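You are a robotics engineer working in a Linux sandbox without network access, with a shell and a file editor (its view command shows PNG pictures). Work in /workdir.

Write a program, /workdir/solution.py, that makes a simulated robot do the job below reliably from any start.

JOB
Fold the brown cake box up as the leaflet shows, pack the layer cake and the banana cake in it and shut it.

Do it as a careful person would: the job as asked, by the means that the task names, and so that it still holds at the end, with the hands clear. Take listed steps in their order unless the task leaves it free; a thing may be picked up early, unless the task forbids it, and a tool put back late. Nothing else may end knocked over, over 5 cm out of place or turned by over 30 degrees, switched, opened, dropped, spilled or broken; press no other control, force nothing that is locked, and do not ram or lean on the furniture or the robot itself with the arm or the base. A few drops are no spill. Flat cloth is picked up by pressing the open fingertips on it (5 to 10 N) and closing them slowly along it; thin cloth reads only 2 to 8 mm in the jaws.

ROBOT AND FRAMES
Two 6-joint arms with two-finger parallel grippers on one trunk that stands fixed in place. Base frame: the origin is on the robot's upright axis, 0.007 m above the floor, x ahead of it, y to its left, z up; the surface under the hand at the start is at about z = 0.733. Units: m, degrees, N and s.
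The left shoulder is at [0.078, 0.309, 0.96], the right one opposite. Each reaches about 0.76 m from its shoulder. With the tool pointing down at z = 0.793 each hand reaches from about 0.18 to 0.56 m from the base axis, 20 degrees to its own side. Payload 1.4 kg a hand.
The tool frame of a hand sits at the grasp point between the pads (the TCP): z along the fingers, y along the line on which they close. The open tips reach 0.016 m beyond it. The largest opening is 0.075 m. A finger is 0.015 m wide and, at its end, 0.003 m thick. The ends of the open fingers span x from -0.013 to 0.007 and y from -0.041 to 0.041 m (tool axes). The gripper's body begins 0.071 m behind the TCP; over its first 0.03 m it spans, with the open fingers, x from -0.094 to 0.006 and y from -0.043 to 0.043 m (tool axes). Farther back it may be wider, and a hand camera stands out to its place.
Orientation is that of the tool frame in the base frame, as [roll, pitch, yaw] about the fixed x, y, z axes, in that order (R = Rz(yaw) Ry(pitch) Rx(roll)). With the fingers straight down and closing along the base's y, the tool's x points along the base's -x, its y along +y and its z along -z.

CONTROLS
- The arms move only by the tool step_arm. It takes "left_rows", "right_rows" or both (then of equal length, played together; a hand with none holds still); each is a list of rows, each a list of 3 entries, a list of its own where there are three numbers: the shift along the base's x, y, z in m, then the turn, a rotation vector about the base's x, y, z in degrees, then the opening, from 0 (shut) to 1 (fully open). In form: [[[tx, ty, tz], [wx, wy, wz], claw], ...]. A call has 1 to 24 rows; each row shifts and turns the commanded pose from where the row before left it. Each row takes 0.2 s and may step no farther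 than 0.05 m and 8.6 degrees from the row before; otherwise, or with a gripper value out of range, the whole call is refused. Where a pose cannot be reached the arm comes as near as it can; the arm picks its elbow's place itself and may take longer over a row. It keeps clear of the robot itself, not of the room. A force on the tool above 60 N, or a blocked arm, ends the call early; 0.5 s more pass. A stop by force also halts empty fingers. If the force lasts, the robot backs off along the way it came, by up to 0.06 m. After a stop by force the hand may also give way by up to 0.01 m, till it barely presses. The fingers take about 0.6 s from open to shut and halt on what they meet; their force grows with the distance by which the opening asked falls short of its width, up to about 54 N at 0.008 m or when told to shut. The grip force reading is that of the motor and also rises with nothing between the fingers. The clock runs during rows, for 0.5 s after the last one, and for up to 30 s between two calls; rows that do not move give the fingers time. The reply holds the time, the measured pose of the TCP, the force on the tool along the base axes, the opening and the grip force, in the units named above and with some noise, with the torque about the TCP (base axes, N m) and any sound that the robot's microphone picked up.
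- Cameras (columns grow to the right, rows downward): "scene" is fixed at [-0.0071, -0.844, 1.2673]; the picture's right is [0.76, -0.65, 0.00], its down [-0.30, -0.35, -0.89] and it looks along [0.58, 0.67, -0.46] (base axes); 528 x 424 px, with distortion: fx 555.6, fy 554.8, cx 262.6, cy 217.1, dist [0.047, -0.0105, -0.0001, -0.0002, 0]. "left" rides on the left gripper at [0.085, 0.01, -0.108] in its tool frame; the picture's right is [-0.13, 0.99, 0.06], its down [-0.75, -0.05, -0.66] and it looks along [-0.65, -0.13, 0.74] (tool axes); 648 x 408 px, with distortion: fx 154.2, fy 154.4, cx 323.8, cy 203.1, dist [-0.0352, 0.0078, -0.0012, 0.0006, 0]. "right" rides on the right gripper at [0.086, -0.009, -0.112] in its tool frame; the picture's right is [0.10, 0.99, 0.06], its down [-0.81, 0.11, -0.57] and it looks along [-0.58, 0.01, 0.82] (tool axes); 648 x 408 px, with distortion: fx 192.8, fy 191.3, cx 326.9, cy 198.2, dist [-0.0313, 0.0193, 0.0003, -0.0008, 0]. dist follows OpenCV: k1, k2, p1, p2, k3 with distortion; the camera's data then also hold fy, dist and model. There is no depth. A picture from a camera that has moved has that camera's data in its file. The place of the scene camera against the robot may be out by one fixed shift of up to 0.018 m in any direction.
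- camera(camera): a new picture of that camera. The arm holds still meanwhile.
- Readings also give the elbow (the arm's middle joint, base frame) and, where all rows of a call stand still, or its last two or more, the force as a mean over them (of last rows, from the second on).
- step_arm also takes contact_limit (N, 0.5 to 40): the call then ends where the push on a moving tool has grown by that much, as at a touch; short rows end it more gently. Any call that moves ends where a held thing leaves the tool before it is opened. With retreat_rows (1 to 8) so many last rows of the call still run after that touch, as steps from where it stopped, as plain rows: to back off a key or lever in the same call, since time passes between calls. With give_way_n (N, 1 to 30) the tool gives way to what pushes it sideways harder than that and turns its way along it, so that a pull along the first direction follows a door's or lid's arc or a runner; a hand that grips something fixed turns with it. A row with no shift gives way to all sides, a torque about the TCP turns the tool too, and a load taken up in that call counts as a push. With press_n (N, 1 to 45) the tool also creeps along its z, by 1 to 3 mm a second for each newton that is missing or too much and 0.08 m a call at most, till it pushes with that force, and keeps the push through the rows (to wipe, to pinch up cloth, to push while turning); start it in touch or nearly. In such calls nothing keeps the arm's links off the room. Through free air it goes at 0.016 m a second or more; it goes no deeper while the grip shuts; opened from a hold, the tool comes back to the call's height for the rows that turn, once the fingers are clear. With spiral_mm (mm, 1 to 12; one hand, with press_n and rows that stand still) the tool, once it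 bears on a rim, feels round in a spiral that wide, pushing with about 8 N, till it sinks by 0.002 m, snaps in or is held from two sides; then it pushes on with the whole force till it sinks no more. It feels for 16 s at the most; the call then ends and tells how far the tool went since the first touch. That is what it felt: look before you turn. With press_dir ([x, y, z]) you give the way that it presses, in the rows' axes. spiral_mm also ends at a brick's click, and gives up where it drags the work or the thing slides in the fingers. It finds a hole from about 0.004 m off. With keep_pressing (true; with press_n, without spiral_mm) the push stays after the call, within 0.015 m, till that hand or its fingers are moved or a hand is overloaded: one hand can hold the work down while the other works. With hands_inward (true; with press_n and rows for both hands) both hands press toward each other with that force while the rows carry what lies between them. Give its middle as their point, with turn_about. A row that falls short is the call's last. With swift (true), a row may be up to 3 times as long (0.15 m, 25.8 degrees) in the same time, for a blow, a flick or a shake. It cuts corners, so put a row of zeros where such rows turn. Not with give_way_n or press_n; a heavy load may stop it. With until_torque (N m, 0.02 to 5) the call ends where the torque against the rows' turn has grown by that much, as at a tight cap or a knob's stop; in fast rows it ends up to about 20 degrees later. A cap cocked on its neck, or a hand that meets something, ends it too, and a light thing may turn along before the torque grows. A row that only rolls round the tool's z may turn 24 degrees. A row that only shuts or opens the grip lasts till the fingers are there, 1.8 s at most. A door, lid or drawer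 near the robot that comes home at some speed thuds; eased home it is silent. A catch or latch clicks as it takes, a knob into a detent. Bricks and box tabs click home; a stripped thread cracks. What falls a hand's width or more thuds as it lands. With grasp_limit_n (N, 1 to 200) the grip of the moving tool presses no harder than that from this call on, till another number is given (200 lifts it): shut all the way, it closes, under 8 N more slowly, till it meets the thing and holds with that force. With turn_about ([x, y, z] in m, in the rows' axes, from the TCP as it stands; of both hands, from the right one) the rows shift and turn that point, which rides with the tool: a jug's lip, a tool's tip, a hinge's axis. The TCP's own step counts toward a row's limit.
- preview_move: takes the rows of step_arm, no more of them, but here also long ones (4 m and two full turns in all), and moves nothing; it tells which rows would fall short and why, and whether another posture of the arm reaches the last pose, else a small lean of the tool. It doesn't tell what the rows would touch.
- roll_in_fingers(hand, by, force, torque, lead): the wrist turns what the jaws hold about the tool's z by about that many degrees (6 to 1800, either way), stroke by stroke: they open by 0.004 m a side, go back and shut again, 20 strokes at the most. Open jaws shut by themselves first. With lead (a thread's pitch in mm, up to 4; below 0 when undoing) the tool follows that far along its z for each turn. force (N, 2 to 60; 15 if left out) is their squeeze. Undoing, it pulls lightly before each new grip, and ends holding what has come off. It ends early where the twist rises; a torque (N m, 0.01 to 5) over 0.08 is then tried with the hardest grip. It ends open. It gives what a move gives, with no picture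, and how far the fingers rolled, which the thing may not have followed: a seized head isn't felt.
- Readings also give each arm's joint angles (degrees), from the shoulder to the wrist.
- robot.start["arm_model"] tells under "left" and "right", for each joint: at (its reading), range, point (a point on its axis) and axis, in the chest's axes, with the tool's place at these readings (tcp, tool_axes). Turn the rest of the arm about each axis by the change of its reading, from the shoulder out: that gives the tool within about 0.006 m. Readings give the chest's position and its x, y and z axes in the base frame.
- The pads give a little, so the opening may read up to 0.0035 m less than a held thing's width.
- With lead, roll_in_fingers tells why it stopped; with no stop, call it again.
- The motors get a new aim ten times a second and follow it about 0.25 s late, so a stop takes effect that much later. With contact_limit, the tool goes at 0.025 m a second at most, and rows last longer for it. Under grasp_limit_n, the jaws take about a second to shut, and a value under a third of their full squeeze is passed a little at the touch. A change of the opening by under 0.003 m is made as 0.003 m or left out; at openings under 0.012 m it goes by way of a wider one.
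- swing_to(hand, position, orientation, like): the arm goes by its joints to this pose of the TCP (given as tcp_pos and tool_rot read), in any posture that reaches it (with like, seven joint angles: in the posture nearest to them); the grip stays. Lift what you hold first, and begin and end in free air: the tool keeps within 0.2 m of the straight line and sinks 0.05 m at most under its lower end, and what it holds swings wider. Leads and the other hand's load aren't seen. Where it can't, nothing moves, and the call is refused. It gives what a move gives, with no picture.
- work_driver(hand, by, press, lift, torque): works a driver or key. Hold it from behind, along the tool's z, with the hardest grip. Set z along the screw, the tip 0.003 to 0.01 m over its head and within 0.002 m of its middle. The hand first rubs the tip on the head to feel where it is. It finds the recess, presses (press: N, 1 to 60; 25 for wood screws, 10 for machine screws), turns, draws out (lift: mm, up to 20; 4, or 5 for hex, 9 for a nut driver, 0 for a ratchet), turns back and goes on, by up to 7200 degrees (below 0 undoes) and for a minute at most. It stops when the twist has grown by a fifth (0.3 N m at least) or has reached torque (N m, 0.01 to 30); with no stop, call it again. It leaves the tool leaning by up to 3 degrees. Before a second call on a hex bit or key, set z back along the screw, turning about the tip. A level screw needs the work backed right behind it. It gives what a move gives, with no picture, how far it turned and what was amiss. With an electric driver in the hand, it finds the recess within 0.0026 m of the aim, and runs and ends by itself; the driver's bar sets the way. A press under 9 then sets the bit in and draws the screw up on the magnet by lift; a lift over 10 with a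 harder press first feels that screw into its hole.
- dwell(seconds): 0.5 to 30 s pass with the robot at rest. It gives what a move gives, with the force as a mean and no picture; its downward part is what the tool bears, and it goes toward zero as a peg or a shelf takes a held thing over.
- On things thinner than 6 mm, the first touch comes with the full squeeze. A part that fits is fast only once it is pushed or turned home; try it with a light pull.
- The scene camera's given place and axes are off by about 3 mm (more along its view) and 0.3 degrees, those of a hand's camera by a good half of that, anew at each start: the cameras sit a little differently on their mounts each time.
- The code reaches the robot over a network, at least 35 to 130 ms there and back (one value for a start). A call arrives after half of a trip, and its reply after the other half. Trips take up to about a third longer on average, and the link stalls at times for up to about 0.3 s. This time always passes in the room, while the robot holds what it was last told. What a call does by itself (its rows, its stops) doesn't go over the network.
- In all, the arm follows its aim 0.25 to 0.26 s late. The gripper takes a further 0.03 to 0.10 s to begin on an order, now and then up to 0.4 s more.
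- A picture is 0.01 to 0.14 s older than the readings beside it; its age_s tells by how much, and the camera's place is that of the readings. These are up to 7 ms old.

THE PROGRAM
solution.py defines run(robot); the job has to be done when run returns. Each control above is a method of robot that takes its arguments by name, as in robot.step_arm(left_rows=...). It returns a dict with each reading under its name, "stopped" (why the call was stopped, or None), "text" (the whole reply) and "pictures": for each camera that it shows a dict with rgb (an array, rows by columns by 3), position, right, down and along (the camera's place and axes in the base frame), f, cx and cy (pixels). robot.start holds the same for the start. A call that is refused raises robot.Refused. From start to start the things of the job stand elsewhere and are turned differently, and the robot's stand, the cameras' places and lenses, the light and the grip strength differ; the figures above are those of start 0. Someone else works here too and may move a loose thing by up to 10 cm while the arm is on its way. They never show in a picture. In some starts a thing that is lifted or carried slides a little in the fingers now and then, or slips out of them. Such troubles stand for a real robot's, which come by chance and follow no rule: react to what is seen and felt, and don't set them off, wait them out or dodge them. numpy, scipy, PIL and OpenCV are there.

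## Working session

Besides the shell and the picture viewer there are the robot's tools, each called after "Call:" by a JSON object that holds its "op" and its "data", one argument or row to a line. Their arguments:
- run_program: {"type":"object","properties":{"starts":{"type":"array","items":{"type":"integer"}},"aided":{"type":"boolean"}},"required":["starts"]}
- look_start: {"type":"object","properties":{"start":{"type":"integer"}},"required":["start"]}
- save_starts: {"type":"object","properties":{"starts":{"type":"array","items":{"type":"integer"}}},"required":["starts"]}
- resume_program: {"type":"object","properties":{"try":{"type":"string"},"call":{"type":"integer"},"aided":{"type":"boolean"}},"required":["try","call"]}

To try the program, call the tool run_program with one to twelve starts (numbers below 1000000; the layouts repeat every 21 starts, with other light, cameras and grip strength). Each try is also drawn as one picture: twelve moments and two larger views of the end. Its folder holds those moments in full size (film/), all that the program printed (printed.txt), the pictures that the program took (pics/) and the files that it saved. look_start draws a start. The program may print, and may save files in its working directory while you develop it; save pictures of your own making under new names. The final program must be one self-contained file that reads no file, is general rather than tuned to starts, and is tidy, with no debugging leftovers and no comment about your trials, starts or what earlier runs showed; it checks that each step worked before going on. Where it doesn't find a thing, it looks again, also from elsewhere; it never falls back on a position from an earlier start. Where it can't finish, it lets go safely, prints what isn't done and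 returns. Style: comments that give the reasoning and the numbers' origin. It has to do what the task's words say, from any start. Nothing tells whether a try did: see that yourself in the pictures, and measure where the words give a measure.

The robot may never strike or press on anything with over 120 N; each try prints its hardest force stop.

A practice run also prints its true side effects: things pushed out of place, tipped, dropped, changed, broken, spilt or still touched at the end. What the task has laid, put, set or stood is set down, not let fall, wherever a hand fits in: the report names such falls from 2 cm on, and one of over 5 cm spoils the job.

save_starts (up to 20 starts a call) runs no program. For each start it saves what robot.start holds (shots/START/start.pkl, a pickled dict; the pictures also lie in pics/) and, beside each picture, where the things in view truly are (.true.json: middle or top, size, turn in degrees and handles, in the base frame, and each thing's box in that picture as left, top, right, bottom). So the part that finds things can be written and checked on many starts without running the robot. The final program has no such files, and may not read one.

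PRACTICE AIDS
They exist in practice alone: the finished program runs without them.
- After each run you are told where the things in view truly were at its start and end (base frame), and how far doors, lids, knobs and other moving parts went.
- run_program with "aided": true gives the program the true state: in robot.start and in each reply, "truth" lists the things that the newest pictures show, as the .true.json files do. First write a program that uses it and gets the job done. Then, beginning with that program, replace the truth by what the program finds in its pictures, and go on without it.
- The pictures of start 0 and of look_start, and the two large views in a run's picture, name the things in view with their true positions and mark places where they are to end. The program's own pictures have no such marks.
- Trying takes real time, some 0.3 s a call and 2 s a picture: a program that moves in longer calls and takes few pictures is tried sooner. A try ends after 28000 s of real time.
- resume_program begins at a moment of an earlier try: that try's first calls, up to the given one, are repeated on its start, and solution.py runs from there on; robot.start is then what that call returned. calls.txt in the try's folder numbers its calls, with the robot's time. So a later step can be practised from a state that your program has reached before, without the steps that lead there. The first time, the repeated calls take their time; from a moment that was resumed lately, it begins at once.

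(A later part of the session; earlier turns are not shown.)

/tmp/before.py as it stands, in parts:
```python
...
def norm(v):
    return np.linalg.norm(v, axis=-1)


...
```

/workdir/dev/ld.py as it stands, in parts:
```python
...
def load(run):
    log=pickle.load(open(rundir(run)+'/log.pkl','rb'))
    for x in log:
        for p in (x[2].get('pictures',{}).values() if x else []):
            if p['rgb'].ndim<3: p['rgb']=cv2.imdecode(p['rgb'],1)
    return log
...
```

```bash
cd /workdir; cat > dev/endpics.py <<'E'
import sys,glob,cv2,numpy as np
tiles=[]
for d in sorted(glob.glob('/workdir/runs/%s_*'%sys.argv[1]),key=lambda s:int(s.split('start')[1])):
    P=sorted(glob.glob(d+'/pics/*.png'),key=lambda s:int(s.split('/')[-1].split('_')[0]))
    N=[p.split('_')[-1][:-4] for p in P]
    # look_at_lid triples
    T=[i for i in range(len(N)-2) if N[i:i+3]==['right','left','scene']]
    k=next(i for i in T if N[i-3:i]==['left','left','scene'] and i>len(N)*0.6)
    a=cv2.imread(P[k-2])[60:300,200:440]
    b=cv2.imread(P[T[-1]])
    c=cv2.imread(sorted(glob.glob(d+'/film/*.png'))[-1])[130:260,130:290]
    a=cv2.resize(a,(260,260),interpolation=cv2.INTER_CUBIC); c=cv2.resize(c,(320,260),interpolation=cv2.INTER_CUBIC)
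    t=np.hstack([a,c]); cv2.putText(t,d.split('start')[1],(4,20),0,0.7,(0,255,255),2); tiles.append(t)
while len(tiles)%3: tiles.append(0*tiles[0])
cv2.imwrite('/tmp/a.png',np.vstack([np.hstack(tiles[i:i+3]) for i in range(0,len(tiles),3)]))
E
python3 dev/endpics.py 099
```

```text
(no output)
```

View /tmp/a.png

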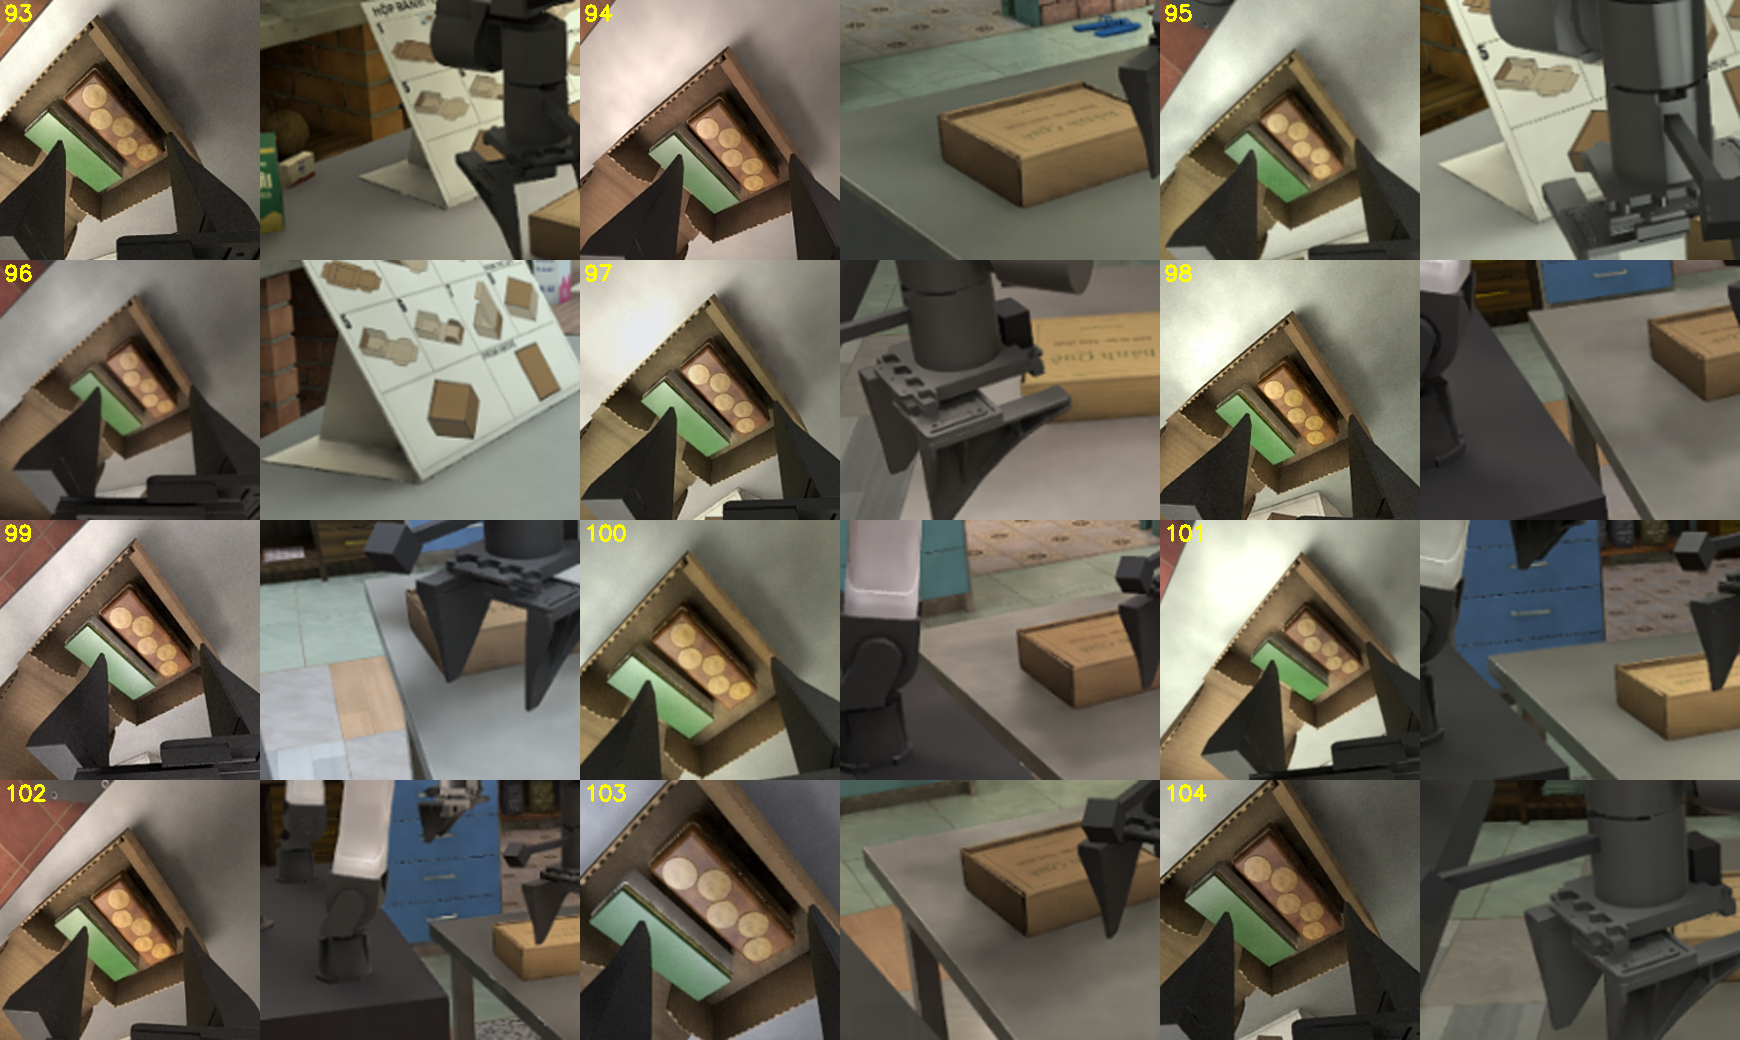

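```bash
cd /workdir; ls runs/099_start93/pics | tail -4; cat runs/099_start93/pics/883_scene.json | head -c 600; cat > dev/endpics2.py <<'E'
import sys,glob,cv2,json,numpy as np
tiles=[]
for d in sorted(glob.glob('/workdir/runs/%s_*'%sys.argv[1]),key=lambda s:int(s.split('start')[1])):
    P=sorted(glob.glob(d+'/pics/*.png'),key=lambda s:int(s.split('/')[-1].split('_')[0])); row=[]
    for p in P[-3:]:
        c=json.load(open(p[:-3]+'json')); v=np.array([0.462,0.005,0.77])-c['position']; z=v@c['along']
        x,y,r=c['cx']+c['f']*(v@c['right'])/z,c['cy']+c['f']*(v@c['down'])/z,c['f']*0.15/z*np.linalg.norm(v)/z
        s=95/r; row.append(cv2.warpAffine(cv2.imread(p),np.array([[s,0,95-s*x],[0,s,95-s*y]]),(190,190),flags=cv2.INTER_CUBIC))
    t=np.hstack(row); cv2.putText(t,d.split('start')[1],(4,20),0,0.7,(0,255,255),2); tiles.append(t)
while len(tiles)%3: tiles.append(0*tiles[0])
cv2.imwrite('/tmp/a.png',np.vstack([np.hstack(tiles[i:i+3]) for i in range(0,len(tiles),3)]))
E
python3 dev/endpics2.py 099
```

```text
882_left.json
882_left.png
883_scene.json
883_scene.png
{"position": [-0.2156, 1.0377, 1.3213], "right": [-0.8442, -0.536, 0.0], "down": [-0.182, 0.2868, -0.9405], "along": [0.5041, -0.7941, -0.3397], "f": 573.5, "cx": 271.4, "cy": 214.8, "fy": 571.1, "dist": [0.0461, -0.001, -0.0008, -0.0003, 0], "model": "radial", "age_s": 0.022}
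```

View /tmp/a.png

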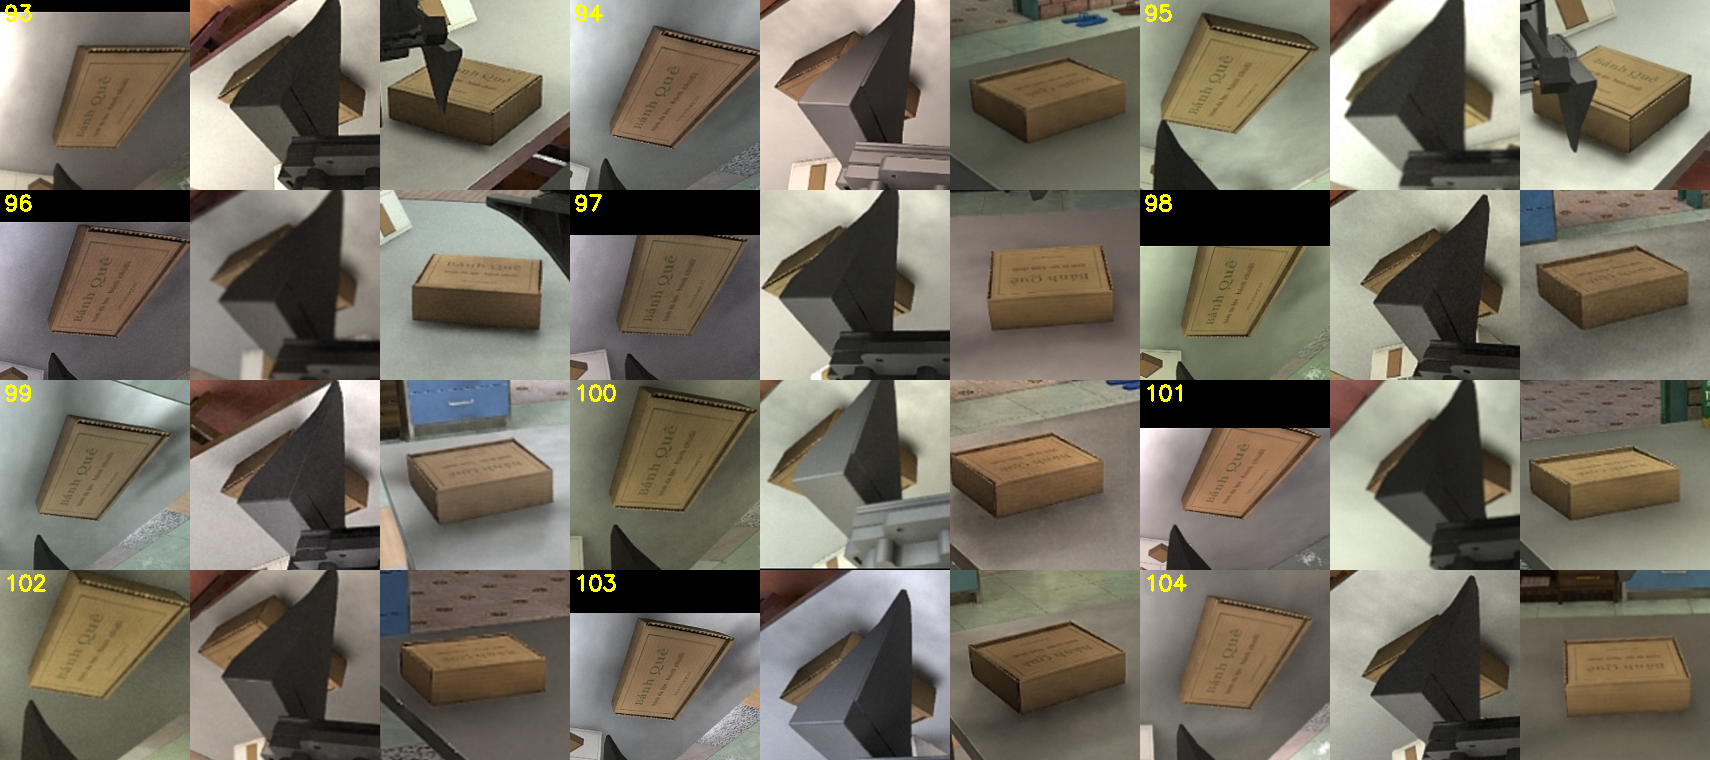

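Call:
{"op": "run_program", "data": {
  "starts": [21000,21001,21002,21003,21004,21005,21006,21007,21008,420021,420022,420024]
}}

```text
start 21000: the program ran to its end; ended at 1474 s after 1038 calls; force stops 0; side effects: none; picture: runs/100_start21000/film.png
truly, at the start (base frame, m): brown cake box middle [0.466, -0.208, 0.734], turned -168.0 degrees; layer cake middle [0.714, 0.145, 0.75], turned 99.0 degrees; brown cake box inside top [0.466, -0.21, 0.736], turned -168.0 degrees; banana cake middle [0.474, 0.204, 0.75], turned 91.0 degrees; brown cake box right lid wing middle [0.404, -0.44, 0.734], turned to 0.0 degrees (shut 90.0, open 0.0); brown cake box right back ear middle [0.372, -0.338, 0.734], turned to 0.0 degrees (shut 90.0, open 0.0); brown cake box lid middle [0.509, -0.415, 0.734], turned to 0.0 degrees (shut 90.0, open 0.0); brown cake box right side middle [0.35, -0.232, 0.734], turned to 0.0 degrees (shut 90.0, open 0.0); brown cake box lid flap middle [0.528, -0.512, 0.734], turned to 0.0 degrees (shut 90.0, open 0.0); brown cake box back wall middle [0.488, -0.315, 0.734], turned to -0.0 degrees (shut 90.0, open 0.0); brown cake box right front ear middle [0.329, -0.127, 0.734], turned to -0.0 degrees (shut 90.0, open 0.0)
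truly, at the end (base frame, m): brown cake box wall top middle [0.46, 0.074, 0.788], turned to 80.7 degrees (shut 90.0, open 0.0); brown cake box front wall middle [0.46, 0.078, 0.761], turned to 89.5 degrees (shut 90.0, open 0.0); brown cake box right side middle [0.369, -0.005, 0.761], turned to 90.1 degrees (shut 90.0, open 0.0); brown cake box right lid wing middle [0.376, -0.008, 0.769], turned to 97.1 degrees (shut 90.0, open 0.0); brown cake box back wall middle [0.461, -0.087, 0.761], turned to 87.6 degrees (shut 90.0, open 0.0); brown cake box lid middle [0.46, -0.011, 0.789], turned to 91.4 degrees (shut 90.0, open 0.0)
truly, parts that move: brown cake box right lid wing turns from 90 (shut) to 0 (open) degrees: 0 at the start, 0 to 163 on the way, 97.1 at the end; brown cake box right back ear turns from 90 (shut) to 0 (open) degrees: 0 at the start, -43.8 to 152.8 on the way, 89.5 at the end; brown cake box lid turns from 90 (shut) to 0 (open) degrees: 0 at the start, -0.9 to 91.4 on the way, 91.4 at the end; brown cake box right side turns from 90 (shut) to 0 (open) degrees: 0 at the start, 0 to 153.2 on the way, 90.1 at the end; brown cake box lid flap turns from 90 (shut) to 0 (open) degrees: 0 at the start, 0 to 116.8 on the way, 88.3 at the end; brown cake box back wall turns from 90 (shut) to 0 (open) degrees: -0 at the start, -3.3 to 90.5 on the way, 87.6 at the end; brown cake box right front ear turns from 90 (shut) to 0 (open) degrees: -0 at the start, -43.5 to 148.1 on the way, 89.6 at the end; brown cake box left lid wing turns from 90 (shut) to 0 (open) degrees: 0 at the start, 0 to 168.7 on the way, 100.5 at the end
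The box is folded, packed and shut.

start 21001: the program ran to its end; ended at 1292 s after 877 calls; force stops 0; side effects: none; picture: runs/100_start21001/film.png
truly, at the start (base frame, m): brown cake box middle [0.454, -0.124, 0.749], turned -154.0 degrees; layer cake middle [0.576, 0.234, 0.764], turned 128.0 degrees; brown cake box inside top [0.455, -0.125, 0.751], turned -154.0 degrees; banana cake middle [0.528, 0.094, 0.764], turned 178.0 degrees; brown cake box right side middle [0.348, -0.176, 0.749], turned to 0.0 degrees (shut 90.0, open 0.0); brown cake box right front ear middle [0.301, -0.08, 0.749], turned to -0.0 degrees (shut 90.0, open 0.0); brown cake box front wall middle [0.407, -0.027, 0.749], turned to -0.0 degrees (shut 90.0, open 0.0); brown cake box right back ear middle [0.396, -0.272, 0.749], turned to 0.0 degrees (shut 90.0, open 0.0); brown cake box wall top middle [0.393, 0.0, 0.749], turned to -0.0 degrees (shut 90.0, open 0.0); brown cake box inner wall middle [0.38, 0.026, 0.749], turned to -0.0 degrees (shut 90.0, open 0.0); brown cake box back wall middle [0.502, -0.221, 0.749], turned to -0.0 degrees (shut 90.0, open 0.0); brown cake box left side middle [0.56, -0.072, 0.749], turned to 0.0 degrees (shut 90.0, open 0.0); brown cake box left front ear middle [0.513, 0.025, 0.749], turned to -0.0 degrees (shut 90.0, open 0.0); brown cake box right lid wing middle [0.453, -0.364, 0.749], turned to 0.0 degrees (shut 90.0, open 0.0); brown cake box lid middle [0.548, -0.313, 0.749], turned to 0.0 degrees (shut 90.0, open 0.0); brown cake box left back ear middle [0.608, -0.168, 0.749], turned to 0.0 degrees (shut 90.0, open 0.0)
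truly, at the end (base frame, m): brown cake box wall top middle [0.468, 0.093, 0.803], turned to 81.1 degrees (shut 90.0, open 0.0); brown cake box front wall middle [0.468, 0.096, 0.776], turned to 89.5 degrees (shut 90.0, open 0.0); brown cake box inner wall middle [0.468, 0.089, 0.777], turned to 98.1 degrees (shut 90.0, open 0.0); brown cake box right side middle [0.375, 0.016, 0.776], turned to 89.5 degrees (shut 90.0, open 0.0); brown cake box right lid wing middle [0.381, 0.012, 0.781], turned to 92.8 degrees (shut 90.0, open 0.0); brown cake box lid middle [0.467, 0.008, 0.802], turned to 92.6 degrees (shut 90.0, open 0.0); brown cake box back wall middle [0.466, -0.068, 0.776], turned to 87.7 degrees (shut 90.0, open 0.0); brown cake box left side middle [0.559, 0.014, 0.776], turned to 89.5 degrees (shut 90.0, open 0.0)
truly, parts that move: brown cake box right side turns from 90 (shut) to 0 (open) degrees: 0 at the start, 0 to 142.7 on the way, 89.5 at the end; brown cake box right front ear turns from 90 (shut) to 0 (open) degrees: -0 at the start, -18.2 to 148.2 on the way, 89.6 at the end; brown cake box front wall turns from 90 (shut) to 0 (open) degrees: -0 at the start, -1.5 to 90.6 on the way, 89.5 at the end; brown cake box right back ear turns from 90 (shut) to 0 (open) degrees: 0 at the start, -18.2 to 153.6 on the way, 89.6 at the end; brown cake box wall top turns from 90 (shut) to 0 (open) degrees: -0 at the start, -0.1 to 98.1 on the way, 81.1 at the end; brown cake box inner wall turns from 90 (shut) to 0 (open) degrees: -0 at the start, -0 to 107.9 on the way, 98.1 at the end; brown cake box back wall turns from 90 (shut) to 0 (open) degrees: -0 at the start, -1.1 to 90.5 on the way, 87.7 at the end; brown cake box left side turns from 90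 (shut) to 0 (open) degrees: 0 at the start, 0 to 148 on the way, 89.5 at the end
The box is folded, packed and shut.

start 21002: the program ran to its end; ended at 1492 s after 1012 calls; force stops 0; side effects: none; picture: runs/100_start21002/film.png
truly, at the start (base frame, m): brown cake box middle [0.519, -0.135, 0.742], turned 161.0 degrees; layer cake middle [0.713, 0.225, 0.757], turned -137.0 degrees; brown cake box inside top [0.518, -0.137, 0.744], turned 161.0 degrees; banana cake middle [0.48, 0.166, 0.757], turned -134.0 degrees; brown cake box lid flap middle [0.417, -0.428, 0.742], turned to 0.0 degrees (shut 90.0, open 0.0); brown cake box right lid wing middle [0.347, -0.303, 0.742], turned to 0.0 degrees (shut 90.0, open 0.0); brown cake box lid middle [0.449, -0.335, 0.742], turned to 0.0 degrees (shut 90.0, open 0.0); brown cake box left lid wing middle [0.55, -0.373, 0.742], turned to 0.0 degrees (shut 90.0, open 0.0); brown cake box back wall middle [0.483, -0.238, 0.742], turned to -0.0 degrees (shut 90.0, open 0.0); brown cake box right back ear middle [0.372, -0.198, 0.742], turned to 0.0 degrees (shut 90.0, open 0.0); brown cake box left back ear middle [0.595, -0.276, 0.742], turned to 0.0 degrees (shut 90.0, open 0.0)
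truly, at the end (base frame, m): brown cake box wall top middle [0.462, 0.071, 0.796], turned to 82.0 degrees (shut 90.0, open 0.0); brown cake box front wall middle [0.462, 0.075, 0.769], turned to 89.5 degrees (shut 90.0, open 0.0); brown cake box inner wall middle [0.462, 0.068, 0.77], turned to 97.1 degrees (shut 90.0, open 0.0); brown cake box right side middle [0.367, -0.002, 0.769], turned to 90.1 degrees (shut 90.0, open 0.0); brown cake box lid middle [0.458, -0.014, 0.794], turned to 93.7 degrees (shut 90.0, open 0.0); brown cake box back wall middle [0.454, -0.089, 0.769], turned to 87.7 degrees (shut 90.0, open 0.0); brown cake box left side middle [0.549, -0.011, 0.769], turned to 89.6 degrees (shut 90.0, open 0.0)
truly, parts that move: brown cake box lid flap turns from 90 (shut) to 0 (open) degrees: 0 at the start, 0 to 116.9 on the way, 86.1 at the end; brown cake box right lid wing turns from 90 (shut) to 0 (open) degrees: 0 at the start, 0 to 167.6 on the way, 99.9 at the end; brown cake box lid turns from 90 (shut) to 0 (open) degrees: 0 at the start, -0.5 to 93.7 on the way, 93.7 at the end; brown cake box left lid wing turns from 90 (shut) to 0 (open) degrees: 0 at the start, 0 to 165.1 on the way, 98.2 at the end; brown cake box back wall turns from 90 (shut) to 0 (open) degrees: -0 at the start, -1.6 to 90.5 on the way, 87.7 at the end; brown cake box right back ear turns from 90 (shut) to 0 (open) degrees: 0 at the start, -49.6 to 153.1 on the way, 89.5 at the end; brown cake box left back ear turns from 90 (shut) to 0 (open) degrees: 0 at the start, -18.5 to 148.5 on the way, 89.5 at the end; brown cake box right side turns from 90 (shut) to 0 (open) degrees: -0 at the start, -0 to 152.2 on the way, 90.1 at the end
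The box is folded, packed and shut.

start 21003: the program ran to its end; ended at 1406 s after 969 calls; force stops 0; side effects: none; picture: runs/100_start21003/film.png
truly, at the start (base frame, m): brown cake box middle [0.466, -0.052, 0.744], turned -165.0 degrees; layer cake middle [0.653, 0.106, 0.759], turned -157.0 degrees; brown cake box inside top [0.467, -0.054, 0.746], turned -165.0 degrees; banana cake middle [0.521, 0.329, 0.759], turned -137.0 degrees; brown cake box right lid wing middle [0.419, -0.288, 0.744], turned to 0.0 degrees (shut 90.0, open 0.0); brown cake box right back ear middle [0.381, -0.187, 0.744], turned to 0.0 degrees (shut 90.0, open 0.0); brown cake box lid flap middle [0.548, -0.351, 0.744], turned to 0.0 degrees (shut 90.0, open 0.0); brown cake box lid middle [0.522, -0.256, 0.744], turned to 0.0 degrees (shut 90.0, open 0.0); brown cake box back wall middle [0.495, -0.157, 0.744], turned to -0.0 degrees (shut 90.0, open 0.0); brown cake box right side middle [0.352, -0.083, 0.744], turned to 0.0 degrees (shut 90.0, open 0.0)
truly, at the end (base frame, m): brown cake box wall top middle [0.46, 0.084, 0.798], turned to 80.2 degrees (shut 90.0, open 0.0); brown cake box front wall middle [0.46, 0.088, 0.771], turned to 89.5 degrees (shut 90.0, open 0.0); brown cake box lid flap middle [0.459, 0.076, 0.78], turned to 88.7 degrees (shut 90.0, open 0.0); brown cake box right side middle [0.366, 0.008, 0.771], turned to 89.3 degrees (shut 90.0, open 0.0); brown cake box right lid wing middle [0.373, 0.004, 0.779], turned to 96.9 degrees (shut 90.0, open 0.0); brown cake box lid middle [0.457, -0.001, 0.799], turned to 90.8 degrees (shut 90.0, open 0.0); brown cake box back wall middle [0.456, -0.077, 0.771], turned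 to 87.5 degrees (shut 90.0, open 0.0); brown cake box left side middle [0.549, 0.004, 0.771], turned to 89.3 degrees (shut 90.0, open 0.0)
truly, parts that move: brown cake box right lid wing turns from 90 (shut) to 0 (open) degrees: 0 at the start, 0 to 162.5 on the way, 96.9 at the end; brown cake box right back ear turns from 90 (shut) to 0 (open) degrees: 0 at the start, -21.5 to 153.6 on the way, 89.4 at the end; brown cake box lid flap turns from 90 (shut) to 0 (open) degrees: 0 at the start, 0 to 116.9 on the way, 88.7 at the end; brown cake box lid turns from 90 (shut) to 0 (open) degrees: 0 at the start, -0.3 to 90.8 on the way, 90.8 at the end; brown cake box back wall turns from 90 (shut) to 0 (open) degrees: -0 at the start, -0.6 to 90.5 on the way, 87.5 at the end; brown cake box right side turns from 90 (shut) to 0 (open) degrees: 0 at the start, 0 to 143.9 on the way, 89.3 at the end; brown cake box left lid wing turns from 90 (shut) to 0 (open) degrees: 0 at the start, 0 to 169.2 on the way, 100.3 at the end; brown cake box left back ear turns from 90 (shut) to 0 (open) degrees: 0 at the start, -26.2 to 150 on the way, 89.4 at the end
The box is folded, packed and shut.

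start 21004: the program ran to its end; ended at 1331 s after 912 calls; force stops 0; side effects: none; picture: runs/100_start21004/film.png
truly, at the start (base frame, m): brown cake box middle [0.497, -0.177, 0.749], turned 174.0 degrees; layer cake middle [0.594, 0.111, 0.763], turned -118.0 degrees; brown cake box inside top [0.497, -0.178, 0.75], turned 174.0 degrees; banana cake middle [0.424, 0.081, 0.763], turned 56.0 degrees; brown cake box right back ear middle [0.369, -0.272, 0.749], turned to 0.0 degrees (shut 90.0, open 0.0); brown cake box right side middle [0.38, -0.165, 0.749], turned to 0.0 degrees (shut 90.0, open 0.0); brown cake box right lid wing middle [0.369, -0.38, 0.749], turned to 0.0 degrees (shut 90.0, open 0.0); brown cake box right front ear middle [0.39, -0.058, 0.749], turned to -0.0 degrees (shut 90.0, open 0.0); brown cake box back wall middle [0.487, -0.284, 0.749], turned to -0.0 degrees (shut 90.0, open 0.0); brown cake box lid middle [0.477, -0.387, 0.749], turned to 0.0 degrees (shut 90.0, open 0.0); brown cake box front wall middle [0.508, -0.069, 0.749], turned to -0.0 degrees (shut 90.0, open 0.0); brown cake box wall top middle [0.511, -0.039, 0.749], turned to -0.0 degrees (shut 90.0, open 0.0); brown cake box inner wall middle [0.514, -0.01, 0.749], turned to -0.0 degrees (shut 90.0, open 0.0); brown cake box left back ear middle [0.604, -0.295, 0.749], turned to 0.0 degrees (shut 90.0, open 0.0); brown cake box left side middle [0.615, -0.188, 0.749], turned to 0.0 degrees (shut 90.0, open 0.0); brown cake box lid flap middle [0.467, -0.485, 0.749], turned to 0.0 degrees (shut 90.0, open 0.0)
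truly, at the end (base frame, m): brown cake box wall top middle [0.458, 0.087, 0.802], turned to 83.1 degrees (shut 90.0, open 0.0); brown cake box front wall middle [0.458, 0.09, 0.775], turned to 89.5 degrees (shut 90.0, open 0.0); brown cake box inner wall middle [0.458, 0.083, 0.777], turned to 96.0 degrees (shut 90.0, open 0.0); brown cake box right side middle [0.366, 0.008, 0.775], turned to 89.4 degrees (shut 90.0, open 0.0); brown cake box right lid wing middle [0.374, 0.006, 0.779], turned to 97.7 degrees (shut 90.0, open 0.0); brown cake box lid middle [0.458, 0.004, 0.799], turned to 91.6 degrees (shut 90.0, open 0.0); brown cake box back wall middle [0.458, -0.073, 0.775], turned to 90.3 degrees (shut 90.0, open 0.0)
truly, parts that move: brown cake box right back ear turns from 90 (shut) to 0 (open) degrees: 0 at the start, -27.9 to 152.9 on the way, 89.8 at the end; brown cake box right side turns from 90 (shut) to 0 (open) degrees: 0 at the start, 0 to 146.3 on the way, 89.4 at the end; brown cake box right lid wing turns from 90 (shut) to 0 (open) degrees: 0 at the start, 0 to 163.8 on the way, 97.7 at the end; brown cake box right front ear turns from 90 (shut) to 0 (open) degrees: -0 at the start, -27.9 to 148.7 on the way, 89.6 at the end; brown cake box back wall turns from 90 (shut) to 0 (open) degrees: -0 at the start, -1.4 to 90.5 on the way, 90.3 at the end; brown cake box lid turns from 90 (shut) to 0 (open) degrees: 0 at the start, -0.6 to 91.6 on the way, 91.6 at the end; brown cake box front wall turns from 90 (shut) to 0 (open) degrees: -0 at the start, -1.6 to 90.6 on the way, 89.5 at the end; brown cake box wall top turns from 90 (shut) to 0 (open) degrees: -0 at the start, -0.1 to 97.8 on the way, 83.1 at the end
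The box is folded, packed and shut.

start 21005: the program ran to its end; ended at 1555 s after 1043 calls; force stops 0; side effects: none; picture: runs/100_start21005/film.png
truly, at the start (base frame, m): brown cake box middle [0.488, -0.129, 0.746], turned 174.0 degrees; layer cake middle [0.45, 0.303, 0.759], turned 161.0 degrees; brown cake box inside top [0.487, -0.131, 0.747], turned 174.0 degrees; banana cake middle [0.654, 0.12, 0.759], turned 58.0 degrees; brown cake box right back ear middle [0.36, -0.225, 0.746], turned to 0.0 degrees (shut 90.0, open 0.0); brown cake box right side middle [0.37, -0.117, 0.746], turned to 0.0 degrees (shut 90.0, open 0.0); brown cake box back wall middle [0.477, -0.237, 0.746], turned to -0.0 degrees (shut 90.0, open 0.0); brown cake box right lid wing middle [0.36, -0.332, 0.746], turned to 0.0 degrees (shut 90.0, open 0.0); brown cake box right front ear middle [0.381, -0.01, 0.746], turned to -0.0 degrees (shut 90.0, open 0.0); brown cake box lid middle [0.467, -0.339, 0.746], turned to 0.0 degrees (shut 90.0, open 0.0); brown cake box front wall middle [0.498, -0.021, 0.746], turned to -0.0 degrees (shut 90.0, open 0.0); brown cake box wall top middle [0.501, 0.008, 0.746], turned to -0.0 degrees (shut 90.0, open 0.0); brown cake box inner wall middle [0.504, 0.038, 0.746], turned to -0.0 degrees (shut 90.0, open 0.0); brown cake box left back ear middle [0.594, -0.248, 0.746], turned to 0.0 degrees (shut 90.0, open 0.0); brown cake box left side middle [0.605, -0.141, 0.746], turned to 0.0 degrees (shut 90.0, open 0.0); brown cake box lid flap middle [0.457, -0.437, 0.746], turned to 0.0 degrees (shut 90.0, open 0.0)
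truly, at the end (base frame, m): brown cake box wall top middle [0.467, 0.076, 0.799], turned to 81.7 degrees (shut 90.0, open 0.0); brown cake box front wall middle [0.467, 0.079, 0.772], turned to 89.5 degrees (shut 90.0, open 0.0); brown cake box inner wall middle [0.467, 0.072, 0.774], turned to 97.4 degrees (shut 90.0, open 0.0); brown cake box right side middle [0.375, -0.002, 0.772], turned to 89.5 degrees (shut 90.0, open 0.0); brown cake box right lid wing middle [0.382, -0.005, 0.776], turned to 97.4 degrees (shut 90.0, open 0.0); brown cake box lid middle [0.467, -0.008, 0.796], turned to 92.0 degrees (shut 90.0, open 0.0); brown cake box back wall middle [0.466, -0.084, 0.772], turned to 89.9 degrees (shut 90.0, open 0.0); brown cake box left side middle [0.559, -0.003, 0.772], turned to 89.4 degrees (shut 90.0, open 0.0)
truly, parts that move: brown cake box right back ear turns from 90 (shut) to 0 (open) degrees: 0 at the start, -21.7 to 153.9 on the way, 90 at the end; brown cake box right side turns from 90 (shut) to 0 (open) degrees: 0 at the start, 0 to 144 on the way, 89.5 at the end; brown cake box back wall turns from 90 (shut) to 0 (open) degrees: -0 at the start, -0.9 to 90.5 on the way, 89.9 at the end; brown cake box right lid wing turns from 90 (shut) to 0 (open) degrees: 0 at the start, 0 to 164 on the way, 97.4 at the end; brown cake box right front ear turns from 90 (shut) to 0 (open) degrees: -0 at the start, -21.8 to 147.8 on the way, 89.6 at the end; brown cake box lid turns from 90 (shut) to 0 (open) degrees: 0 at the start, -0.4 to 92 on the way, 92 at the end; brown cake box front wall turns from 90 (shut) to 0 (open) degrees: -0 at the start, -3.8 to 90.5 on the way, 89.5 at the end; brown cake box wall top turns from 90 (shut) to 0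 (open) degrees: -0 at the start, -0.1 to 98.1 on the way, 81.7 at the end
The box is folded, packed and shut.

start 21006: the program ran to its end; ended at 1410 s after 905 calls; force stops 0; side effects: none; picture: runs/100_start21006/film.png
truly, at the start (base frame, m): brown cake box middle [0.479, -0.088, 0.739], turned -129.0 degrees; layer cake middle [0.589, 0.227, 0.754], turned 149.0 degrees; brown cake box inside top [0.48, -0.089, 0.741], turned -129.0 degrees; banana cake middle [0.517, 0.452, 0.754], turned -24.0 degrees; brown cake box inner wall middle [0.349, 0.018, 0.739], turned to -0.0 degrees (shut 90.0, open 0.0); brown cake box left front ear middle [0.47, 0.071, 0.739], turned to -0.0 degrees (shut 90.0, open 0.0); brown cake box wall top middle [0.372, 0.0, 0.739], turned to -0.0 degrees (shut 90.0, open 0.0); brown cake box front wall middle [0.395, -0.019, 0.739], turned to -0.0 degrees (shut 90.0, open 0.0); brown cake box right back ear middle [0.487, -0.247, 0.739], turned to 0.0 degrees (shut 90.0, open 0.0); brown cake box right side middle [0.404, -0.179, 0.739], turned to 0.0 degrees (shut 90.0, open 0.0); brown cake box left side middle [0.554, 0.003, 0.739], turned to 0.0 degrees (shut 90.0, open 0.0); brown cake box right front ear middle [0.321, -0.111, 0.739], turned to -0.0 degrees (shut 90.0, open 0.0); brown cake box right lid wing middle [0.577, -0.307, 0.739], turned to 0.0 degrees (shut 90.0, open 0.0)
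truly, at the end (base frame, m): brown cake box wall top middle [0.464, 0.092, 0.793], turned to 81.8 degrees (shut 90.0, open 0.0); brown cake box front wall middle [0.464, 0.095, 0.766], turned to 89.5 degrees (shut 90.0, open 0.0); brown cake box inner wall middle [0.464, 0.088, 0.767], turned to 97.3 degrees (shut 90.0, open 0.0); brown cake box right side middle [0.372, 0.014, 0.766], turned to 89.7 degrees (shut 90.0, open 0.0); brown cake box right lid wing middle [0.38, 0.01, 0.769], turned to 99.6 degrees (shut 90.0, open 0.0); brown cake box lid middle [0.464, 0.007, 0.79], turned to 94.2 degrees (shut 90.0, open 0.0); brown cake box back wall middle [0.463, -0.069, 0.766], turned to 87.8 degrees (shut 90.0, open 0.0)
truly, parts that move: brown cake box inner wall turns from 90 (shut) to 0 (open) degrees: -0 at the start, -0 to 109.7 on the way, 97.3 at the end; brown cake box left front ear turns from 90 (shut) to 0 (open) degrees: -0 at the start, -25.3 to 142.3 on the way, 89.6 at the end; brown cake box wall top turns from 90 (shut) to 0 (open) degrees: -0 at the start, -0 to 96.9 on the way, 81.8 at the end; brown cake box front wall turns from 90 (shut) to 0 (open) degrees: -0 at the start, -0.5 to 90.6 on the way, 89.5 at the end; brown cake box right back ear turns from 90 (shut) to 0 (open) degrees: 0 at the start, -31.1 to 153.6 on the way, 89.5 at the end; brown cake box right side turns from 90 (shut) to 0 (open) degrees: 0 at the start, 0 to 147.6 on the way, 89.7 at the end; brown cake box left side turns from 90 (shut) to 0 (open) degrees: 0 at the start, 0 to 147.5 on the way, 89.9 at the end; brown cake box right front ear turns from 90 (shut) to 0 (open) degrees: -0 at the start, -31.2 to 148.4 on the way, 89.6 at the end
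The box is folded, packed and shut.

start 21007: the program ran to its end; ended at 1367 s after 944 calls; force stops 0; side effects: none; picture: runs/100_start21007/film.png
truly, at the start (base frame, m): brown cake box middle [0.389, -0.125, 0.747], turned 179.0 degrees; layer cake middle [0.504, 0.298, 0.761], turned 3.0 degrees; brown cake box inside top [0.389, -0.127, 0.749], turned 179.0 degrees; banana cake middle [0.524, 0.162, 0.761], turned 166.0 degrees; brown cake box lid flap middle [0.382, -0.435, 0.747], turned to 0.0 degrees (shut 90.0, open 0.0); brown cake box right lid wing middle [0.277, -0.337, 0.747], turned to 0.0 degrees (shut 90.0, open 0.0); brown cake box lid middle [0.384, -0.337, 0.747], turned to 0.0 degrees (shut 90.0, open 0.0); brown cake box right back ear middle [0.269, -0.23, 0.747], turned to 0.0 degrees (shut 90.0, open 0.0); brown cake box back wall middle [0.387, -0.234, 0.747], turned to -0.0 degrees (shut 90.0, open 0.0); brown cake box left lid wing middle [0.491, -0.343, 0.747], turned to 0.0 degrees (shut 90.0, open 0.0); brown cake box left back ear middle [0.505, -0.236, 0.747], turned to 0.0 degrees (shut 90.0, open 0.0); brown cake box right side middle [0.271, -0.123, 0.747], turned to -0.0 degrees (shut 90.0, open 0.0)
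truly, at the end (base frame, m): brown cake box wall top middle [0.468, 0.079, 0.801], turned to 81.4 degrees (shut 90.0, open 0.0); brown cake box front wall middle [0.468, 0.083, 0.774], turned to 89.5 degrees (shut 90.0, open 0.0); brown cake box inner wall middle [0.468, 0.076, 0.775], turned to 97.7 degrees (shut 90.0, open 0.0); brown cake box right side middle [0.377, 0.0, 0.774], turned to 89.7 degrees (shut 90.0, open 0.0); brown cake box right lid wing middle [0.383, -0.004, 0.779], turned to 95.7 degrees (shut 90.0, open 0.0); brown cake box lid middle [0.468, -0.006, 0.799], turned to 93.0 degrees (shut 90.0, open 0.0); brown cake box back wall middle [0.469, -0.082, 0.774], turned to 87.7 degrees (shut 90.0, open 0.0)
truly, parts that move: brown cake box lid flap turns from 90 (shut) to 0 (open) degrees: 0 at the start, 0 to 117.1 on the way, 86.7 at the end; brown cake box right lid wing turns from 90 (shut) to 0 (open) degrees: 0 at the start, 0 to 160.9 on the way, 95.7 at the end; brown cake box lid turns from 90 (shut) to 0 (open) degrees: 0 at the start, -0.2 to 93 on the way, 93 at the end; brown cake box right back ear turns from 90 (shut) to 0 (open) degrees: 0 at the start, -38.4 to 152.9 on the way, 89.5 at the end; brown cake box back wall turns from 90 (shut) to 0 (open) degrees: -0 at the start, -0.9 to 90.5 on the way, 87.7 at the end; brown cake box left lid wing turns from 90 (shut) to 0 (open) degrees: 0 at the start, 0 to 171.3 on the way, 102.1 at the end; brown cake box left back ear turns from 90 (shut) to 0 (open) degrees: 0 at the start, -27.6 to 147.6 on the way, 89.5 at the end; brown cake box right side turns from 90 (shut) to 0 (open) degrees: -0 at the start, -0 to 149.2 on the way, 89.7 at the end
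The box is folded, packed and shut.

start 21008: the program ran to its end; ended at 1296 s after 857 calls; force stops 0; side effects: none; picture: runs/100_start21008/film.png
truly, at the start (base frame, m): brown cake box middle [0.466, -0.064, 0.733], turned -179.0 degrees; layer cake middle [0.562, 0.188, 0.748], turned -39.0 degrees; brown cake box inside top [0.466, -0.065, 0.735], turned -179.0 degrees; banana cake middle [0.583, 0.315, 0.748], turned 67.0 degrees; brown cake box inner wall middle [0.463, 0.104, 0.733], turned to -0.0 degrees (shut 90.0, open 0.0); brown cake box right lid wing middle [0.364, -0.28, 0.733], turned to 0.0 degrees (shut 90.0, open 0.0); brown cake box lid flap middle [0.473, -0.373, 0.733], turned to 0.0 degrees (shut 90.0, open 0.0); brown cake box wall top middle [0.463, 0.075, 0.733], turned to -0.0 degrees (shut 90.0, open 0.0); brown cake box right front ear middle [0.346, 0.041, 0.733], turned to -0.0 degrees (shut 90.0, open 0.0); brown cake box front wall middle [0.464, 0.045, 0.733], turned to -0.0 degrees (shut 90.0, open 0.0); brown cake box lid middle [0.471, -0.275, 0.733], turned to 0.0 degrees (shut 90.0, open 0.0); brown cake box right back ear middle [0.351, -0.174, 0.733], turned to 0.0 degrees (shut 90.0, open 0.0); brown cake box left front ear middle [0.582, 0.047, 0.733], turned to -0.0 degrees (shut 90.0, open 0.0); brown cake box back wall middle [0.469, -0.172, 0.733], turned to -0.0 degrees (shut 90.0, open 0.0); brown cake box left lid wing middle [0.579, -0.276, 0.733], turned to 0.0 degrees (shut 90.0, open 0.0); brown cake box right side middle [0.348, -0.066, 0.733], turned to -0.0 degrees (shut 90.0, open 0.0)
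truly, at the end (base frame, m): brown cake box wall top middle [0.446, 0.081, 0.787], turned to 81.3 degrees (shut 90.0, open 0.0); brown cake box front wall middle [0.446, 0.084, 0.76], turned to 89.5 degrees (shut 90.0, open 0.0); brown cake box inner wall middle [0.447, 0.077, 0.761], turned to 97.8 degrees (shut 90.0, open 0.0); brown cake box right side middle [0.358, -0.002, 0.76], turned to 89.7 degrees (shut 90.0, open 0.0); brown cake box right lid wing middle [0.365, -0.004, 0.764], turned to 95.2 degrees (shut 90.0, open 0.0); brown cake box lid middle [0.45, -0.003, 0.784], turned to 91.9 degrees (shut 90.0, open 0.0); brown cake box back wall middle [0.453, -0.079, 0.76], turned to 90.0 degrees (shut 90.0, open 0.0); brown cake box left side middle [0.542, 0.006, 0.76], turned to 89.4 degrees (shut 90.0, open 0.0)
truly, parts that move: brown cake box inner wall turns from 90 (shut) to 0 (open) degrees: -0 at the start, -0 to 109.1 on the way, 97.8 at the end; brown cake box right lid wing turns from 90 (shut) to 0 (open) degrees: 0 at the start, 0 to 160.5 on the way, 95.2 at the end; brown cake box lid flap turns from 90 (shut) to 0 (open) degrees: 0 at the start, 0 to 112.3 on the way, 88.4 at the end; brown cake box wall top turns from 90 (shut) to 0 (open) degrees: -0 at the start, -0.1 to 97.9 on the way, 81.3 at the end; brown cake box right front ear turns from 90 (shut) to 0 (open) degrees: -0 at the start, -14.8 to 148.8 on the way, 89.6 at the end; brown cake box front wall turns from 90 (shut) to 0 (open) degrees: -0 at the start, -2.6 to 90.6 on the way, 89.5 at the end; brown cake box lid turns from 90 (shut) to 0 (open) degrees: 0 at the start, -0.9 to 91.9 on the way, 91.9 at the end; brown cake box right back ear turns from 90 (shut) to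 0 (open) degrees: 0 at the start, -14.8 to 153.6 on the way, 90 at the end
The box is folded, packed and shut.

start 420021: the program ran to its end; ended at 1450 s after 980 calls; force stops 0; side effects: none; picture: runs/100_start420021/film.png
truly, at the start (base frame, m): brown cake box middle [0.466, -0.208, 0.734], turned -168.0 degrees; layer cake middle [0.714, 0.145, 0.75], turned 99.0 degrees; brown cake box inside top [0.466, -0.21, 0.736], turned -168.0 degrees; banana cake middle [0.474, 0.204, 0.75], turned 91.0 degrees; brown cake box right front ear middle [0.329, -0.127, 0.734], turned to -0.0 degrees (shut 90.0, open 0.0); brown cake box right side middle [0.35, -0.232, 0.734], turned to 0.0 degrees (shut 90.0, open 0.0); brown cake box front wall middle [0.444, -0.102, 0.734], turned to -0.0 degrees (shut 90.0, open 0.0); brown cake box wall top middle [0.438, -0.073, 0.734], turned to -0.0 degrees (shut 90.0, open 0.0); brown cake box inner wall middle [0.432, -0.044, 0.734], turned to -0.0 degrees (shut 90.0, open 0.0); brown cake box right back ear middle [0.372, -0.338, 0.734], turned to 0.0 degrees (shut 90.0, open 0.0); brown cake box back wall middle [0.488, -0.315, 0.734], turned to -0.0 degrees (shut 90.0, open 0.0); brown cake box left front ear middle [0.56, -0.079, 0.734], turned to -0.0 degrees (shut 90.0, open 0.0); brown cake box left side middle [0.582, -0.185, 0.734], turned to 0.0 degrees (shut 90.0, open 0.0); brown cake box right lid wing middle [0.404, -0.44, 0.734], turned to 0.0 degrees (shut 90.0, open 0.0); brown cake box left back ear middle [0.603, -0.29, 0.734], turned to 0.0 degrees (shut 90.0, open 0.0); brown cake box lid middle [0.509, -0.415, 0.734], turned to 0.0 degrees (shut 90.0, open 0.0)
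truly, at the end (base frame, m): brown cake box wall top middle [0.459, 0.084, 0.788], turned to 81.7 degrees (shut 90.0, open 0.0); brown cake box front wall middle [0.459, 0.088, 0.761], turned to 89.5 degrees (shut 90.0, open 0.0); brown cake box inner wall middle [0.459, 0.081, 0.762], turned to 97.4 degrees (shut 90.0, open 0.0); brown cake box right lid wing middle [0.374, 0.004, 0.767], turned to 95.8 degrees (shut 90.0, open 0.0); brown cake box right side middle [0.367, 0.006, 0.761], turned to 89.2 degrees (shut 90.0, open 0.0); brown cake box lid middle [0.459, 0.001, 0.788], turned to 90.1 degrees (shut 90.0, open 0.0); brown cake box back wall middle [0.459, -0.076, 0.761], turned to 89.7 degrees (shut 90.0, open 0.0)
truly, parts that move: brown cake box right front ear turns from 90 (shut) to 0 (open) degrees: -0 at the start, -19.6 to 148.5 on the way, 89.6 at the end; brown cake box right side turns from 90 (shut) to 0 (open) degrees: 0 at the start, 0 to 143.2 on the way, 89.2 at the end; brown cake box front wall turns from 90 (shut) to 0 (open) degrees: -0 at the start, -1.4 to 90.6 on the way, 89.5 at the end; brown cake box wall top turns from 90 (shut) to 0 (open) degrees: -0 at the start, -0 to 97.9 on the way, 81.7 at the end; brown cake box inner wall turns from 90 (shut) to 0 (open) degrees: -0 at the start, -0 to 104.6 on the way, 97.4 at the end; brown cake box right back ear turns from 90 (shut) to 0 (open) degrees: 0 at the start, -19.5 to 153.1 on the way, 89.6 at the end; brown cake box back wall turns from 90 (shut) to 0 (open) degrees: -0 at the start, -0.9 to 90.5 on the way, 89.7 at the end; brown cake box left front ear turns from 90 (shut) to 0 (open) degrees: -0 at the start, -35.8 to 149.4 on the way, 89.6 at the end
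The box is folded, packed and shut.

start 420022: the program ran to its end; ended at 1345 s after 897 calls; force stops 0; side effects: none; picture: runs/100_start420022/film.png
truly, at the start (base frame, m): brown cake box middle [0.454, -0.124, 0.749], turned -154.0 degrees; layer cake middle [0.576, 0.234, 0.764], turned 128.0 degrees; brown cake box inside top [0.455, -0.125, 0.751], turned -154.0 degrees; banana cake middle [0.528, 0.093, 0.764], turned 178.0 degrees; brown cake box right side middle [0.348, -0.176, 0.749], turned to 0.0 degrees (shut 90.0, open 0.0); brown cake box right back ear middle [0.396, -0.273, 0.749], turned to 0.0 degrees (shut 90.0, open 0.0); brown cake box right front ear middle [0.301, -0.08, 0.749], turned to -0.0 degrees (shut 90.0, open 0.0); brown cake box back wall middle [0.502, -0.221, 0.749], turned to -0.0 degrees (shut 90.0, open 0.0); brown cake box front wall middle [0.406, -0.027, 0.749], turned to -0.0 degrees (shut 90.0, open 0.0); brown cake box wall top middle [0.393, 0.0, 0.749], turned to -0.0 degrees (shut 90.0, open 0.0); brown cake box inner wall middle [0.38, 0.026, 0.749], turned to -0.0 degrees (shut 90.0, open 0.0); brown cake box right lid wing middle [0.453, -0.364, 0.749], turned to 0.0 degrees (shut 90.0, open 0.0); brown cake box left side middle [0.56, -0.072, 0.749], turned to 0.0 degrees (shut 90.0, open 0.0); brown cake box lid middle [0.548, -0.313, 0.749], turned to 0.0 degrees (shut 90.0, open 0.0); brown cake box left back ear middle [0.608, -0.168, 0.749], turned to 0.0 degrees (shut 90.0, open 0.0); brown cake box left front ear middle [0.513, 0.025, 0.749], turned to -0.0 degrees (shut 90.0, open 0.0)
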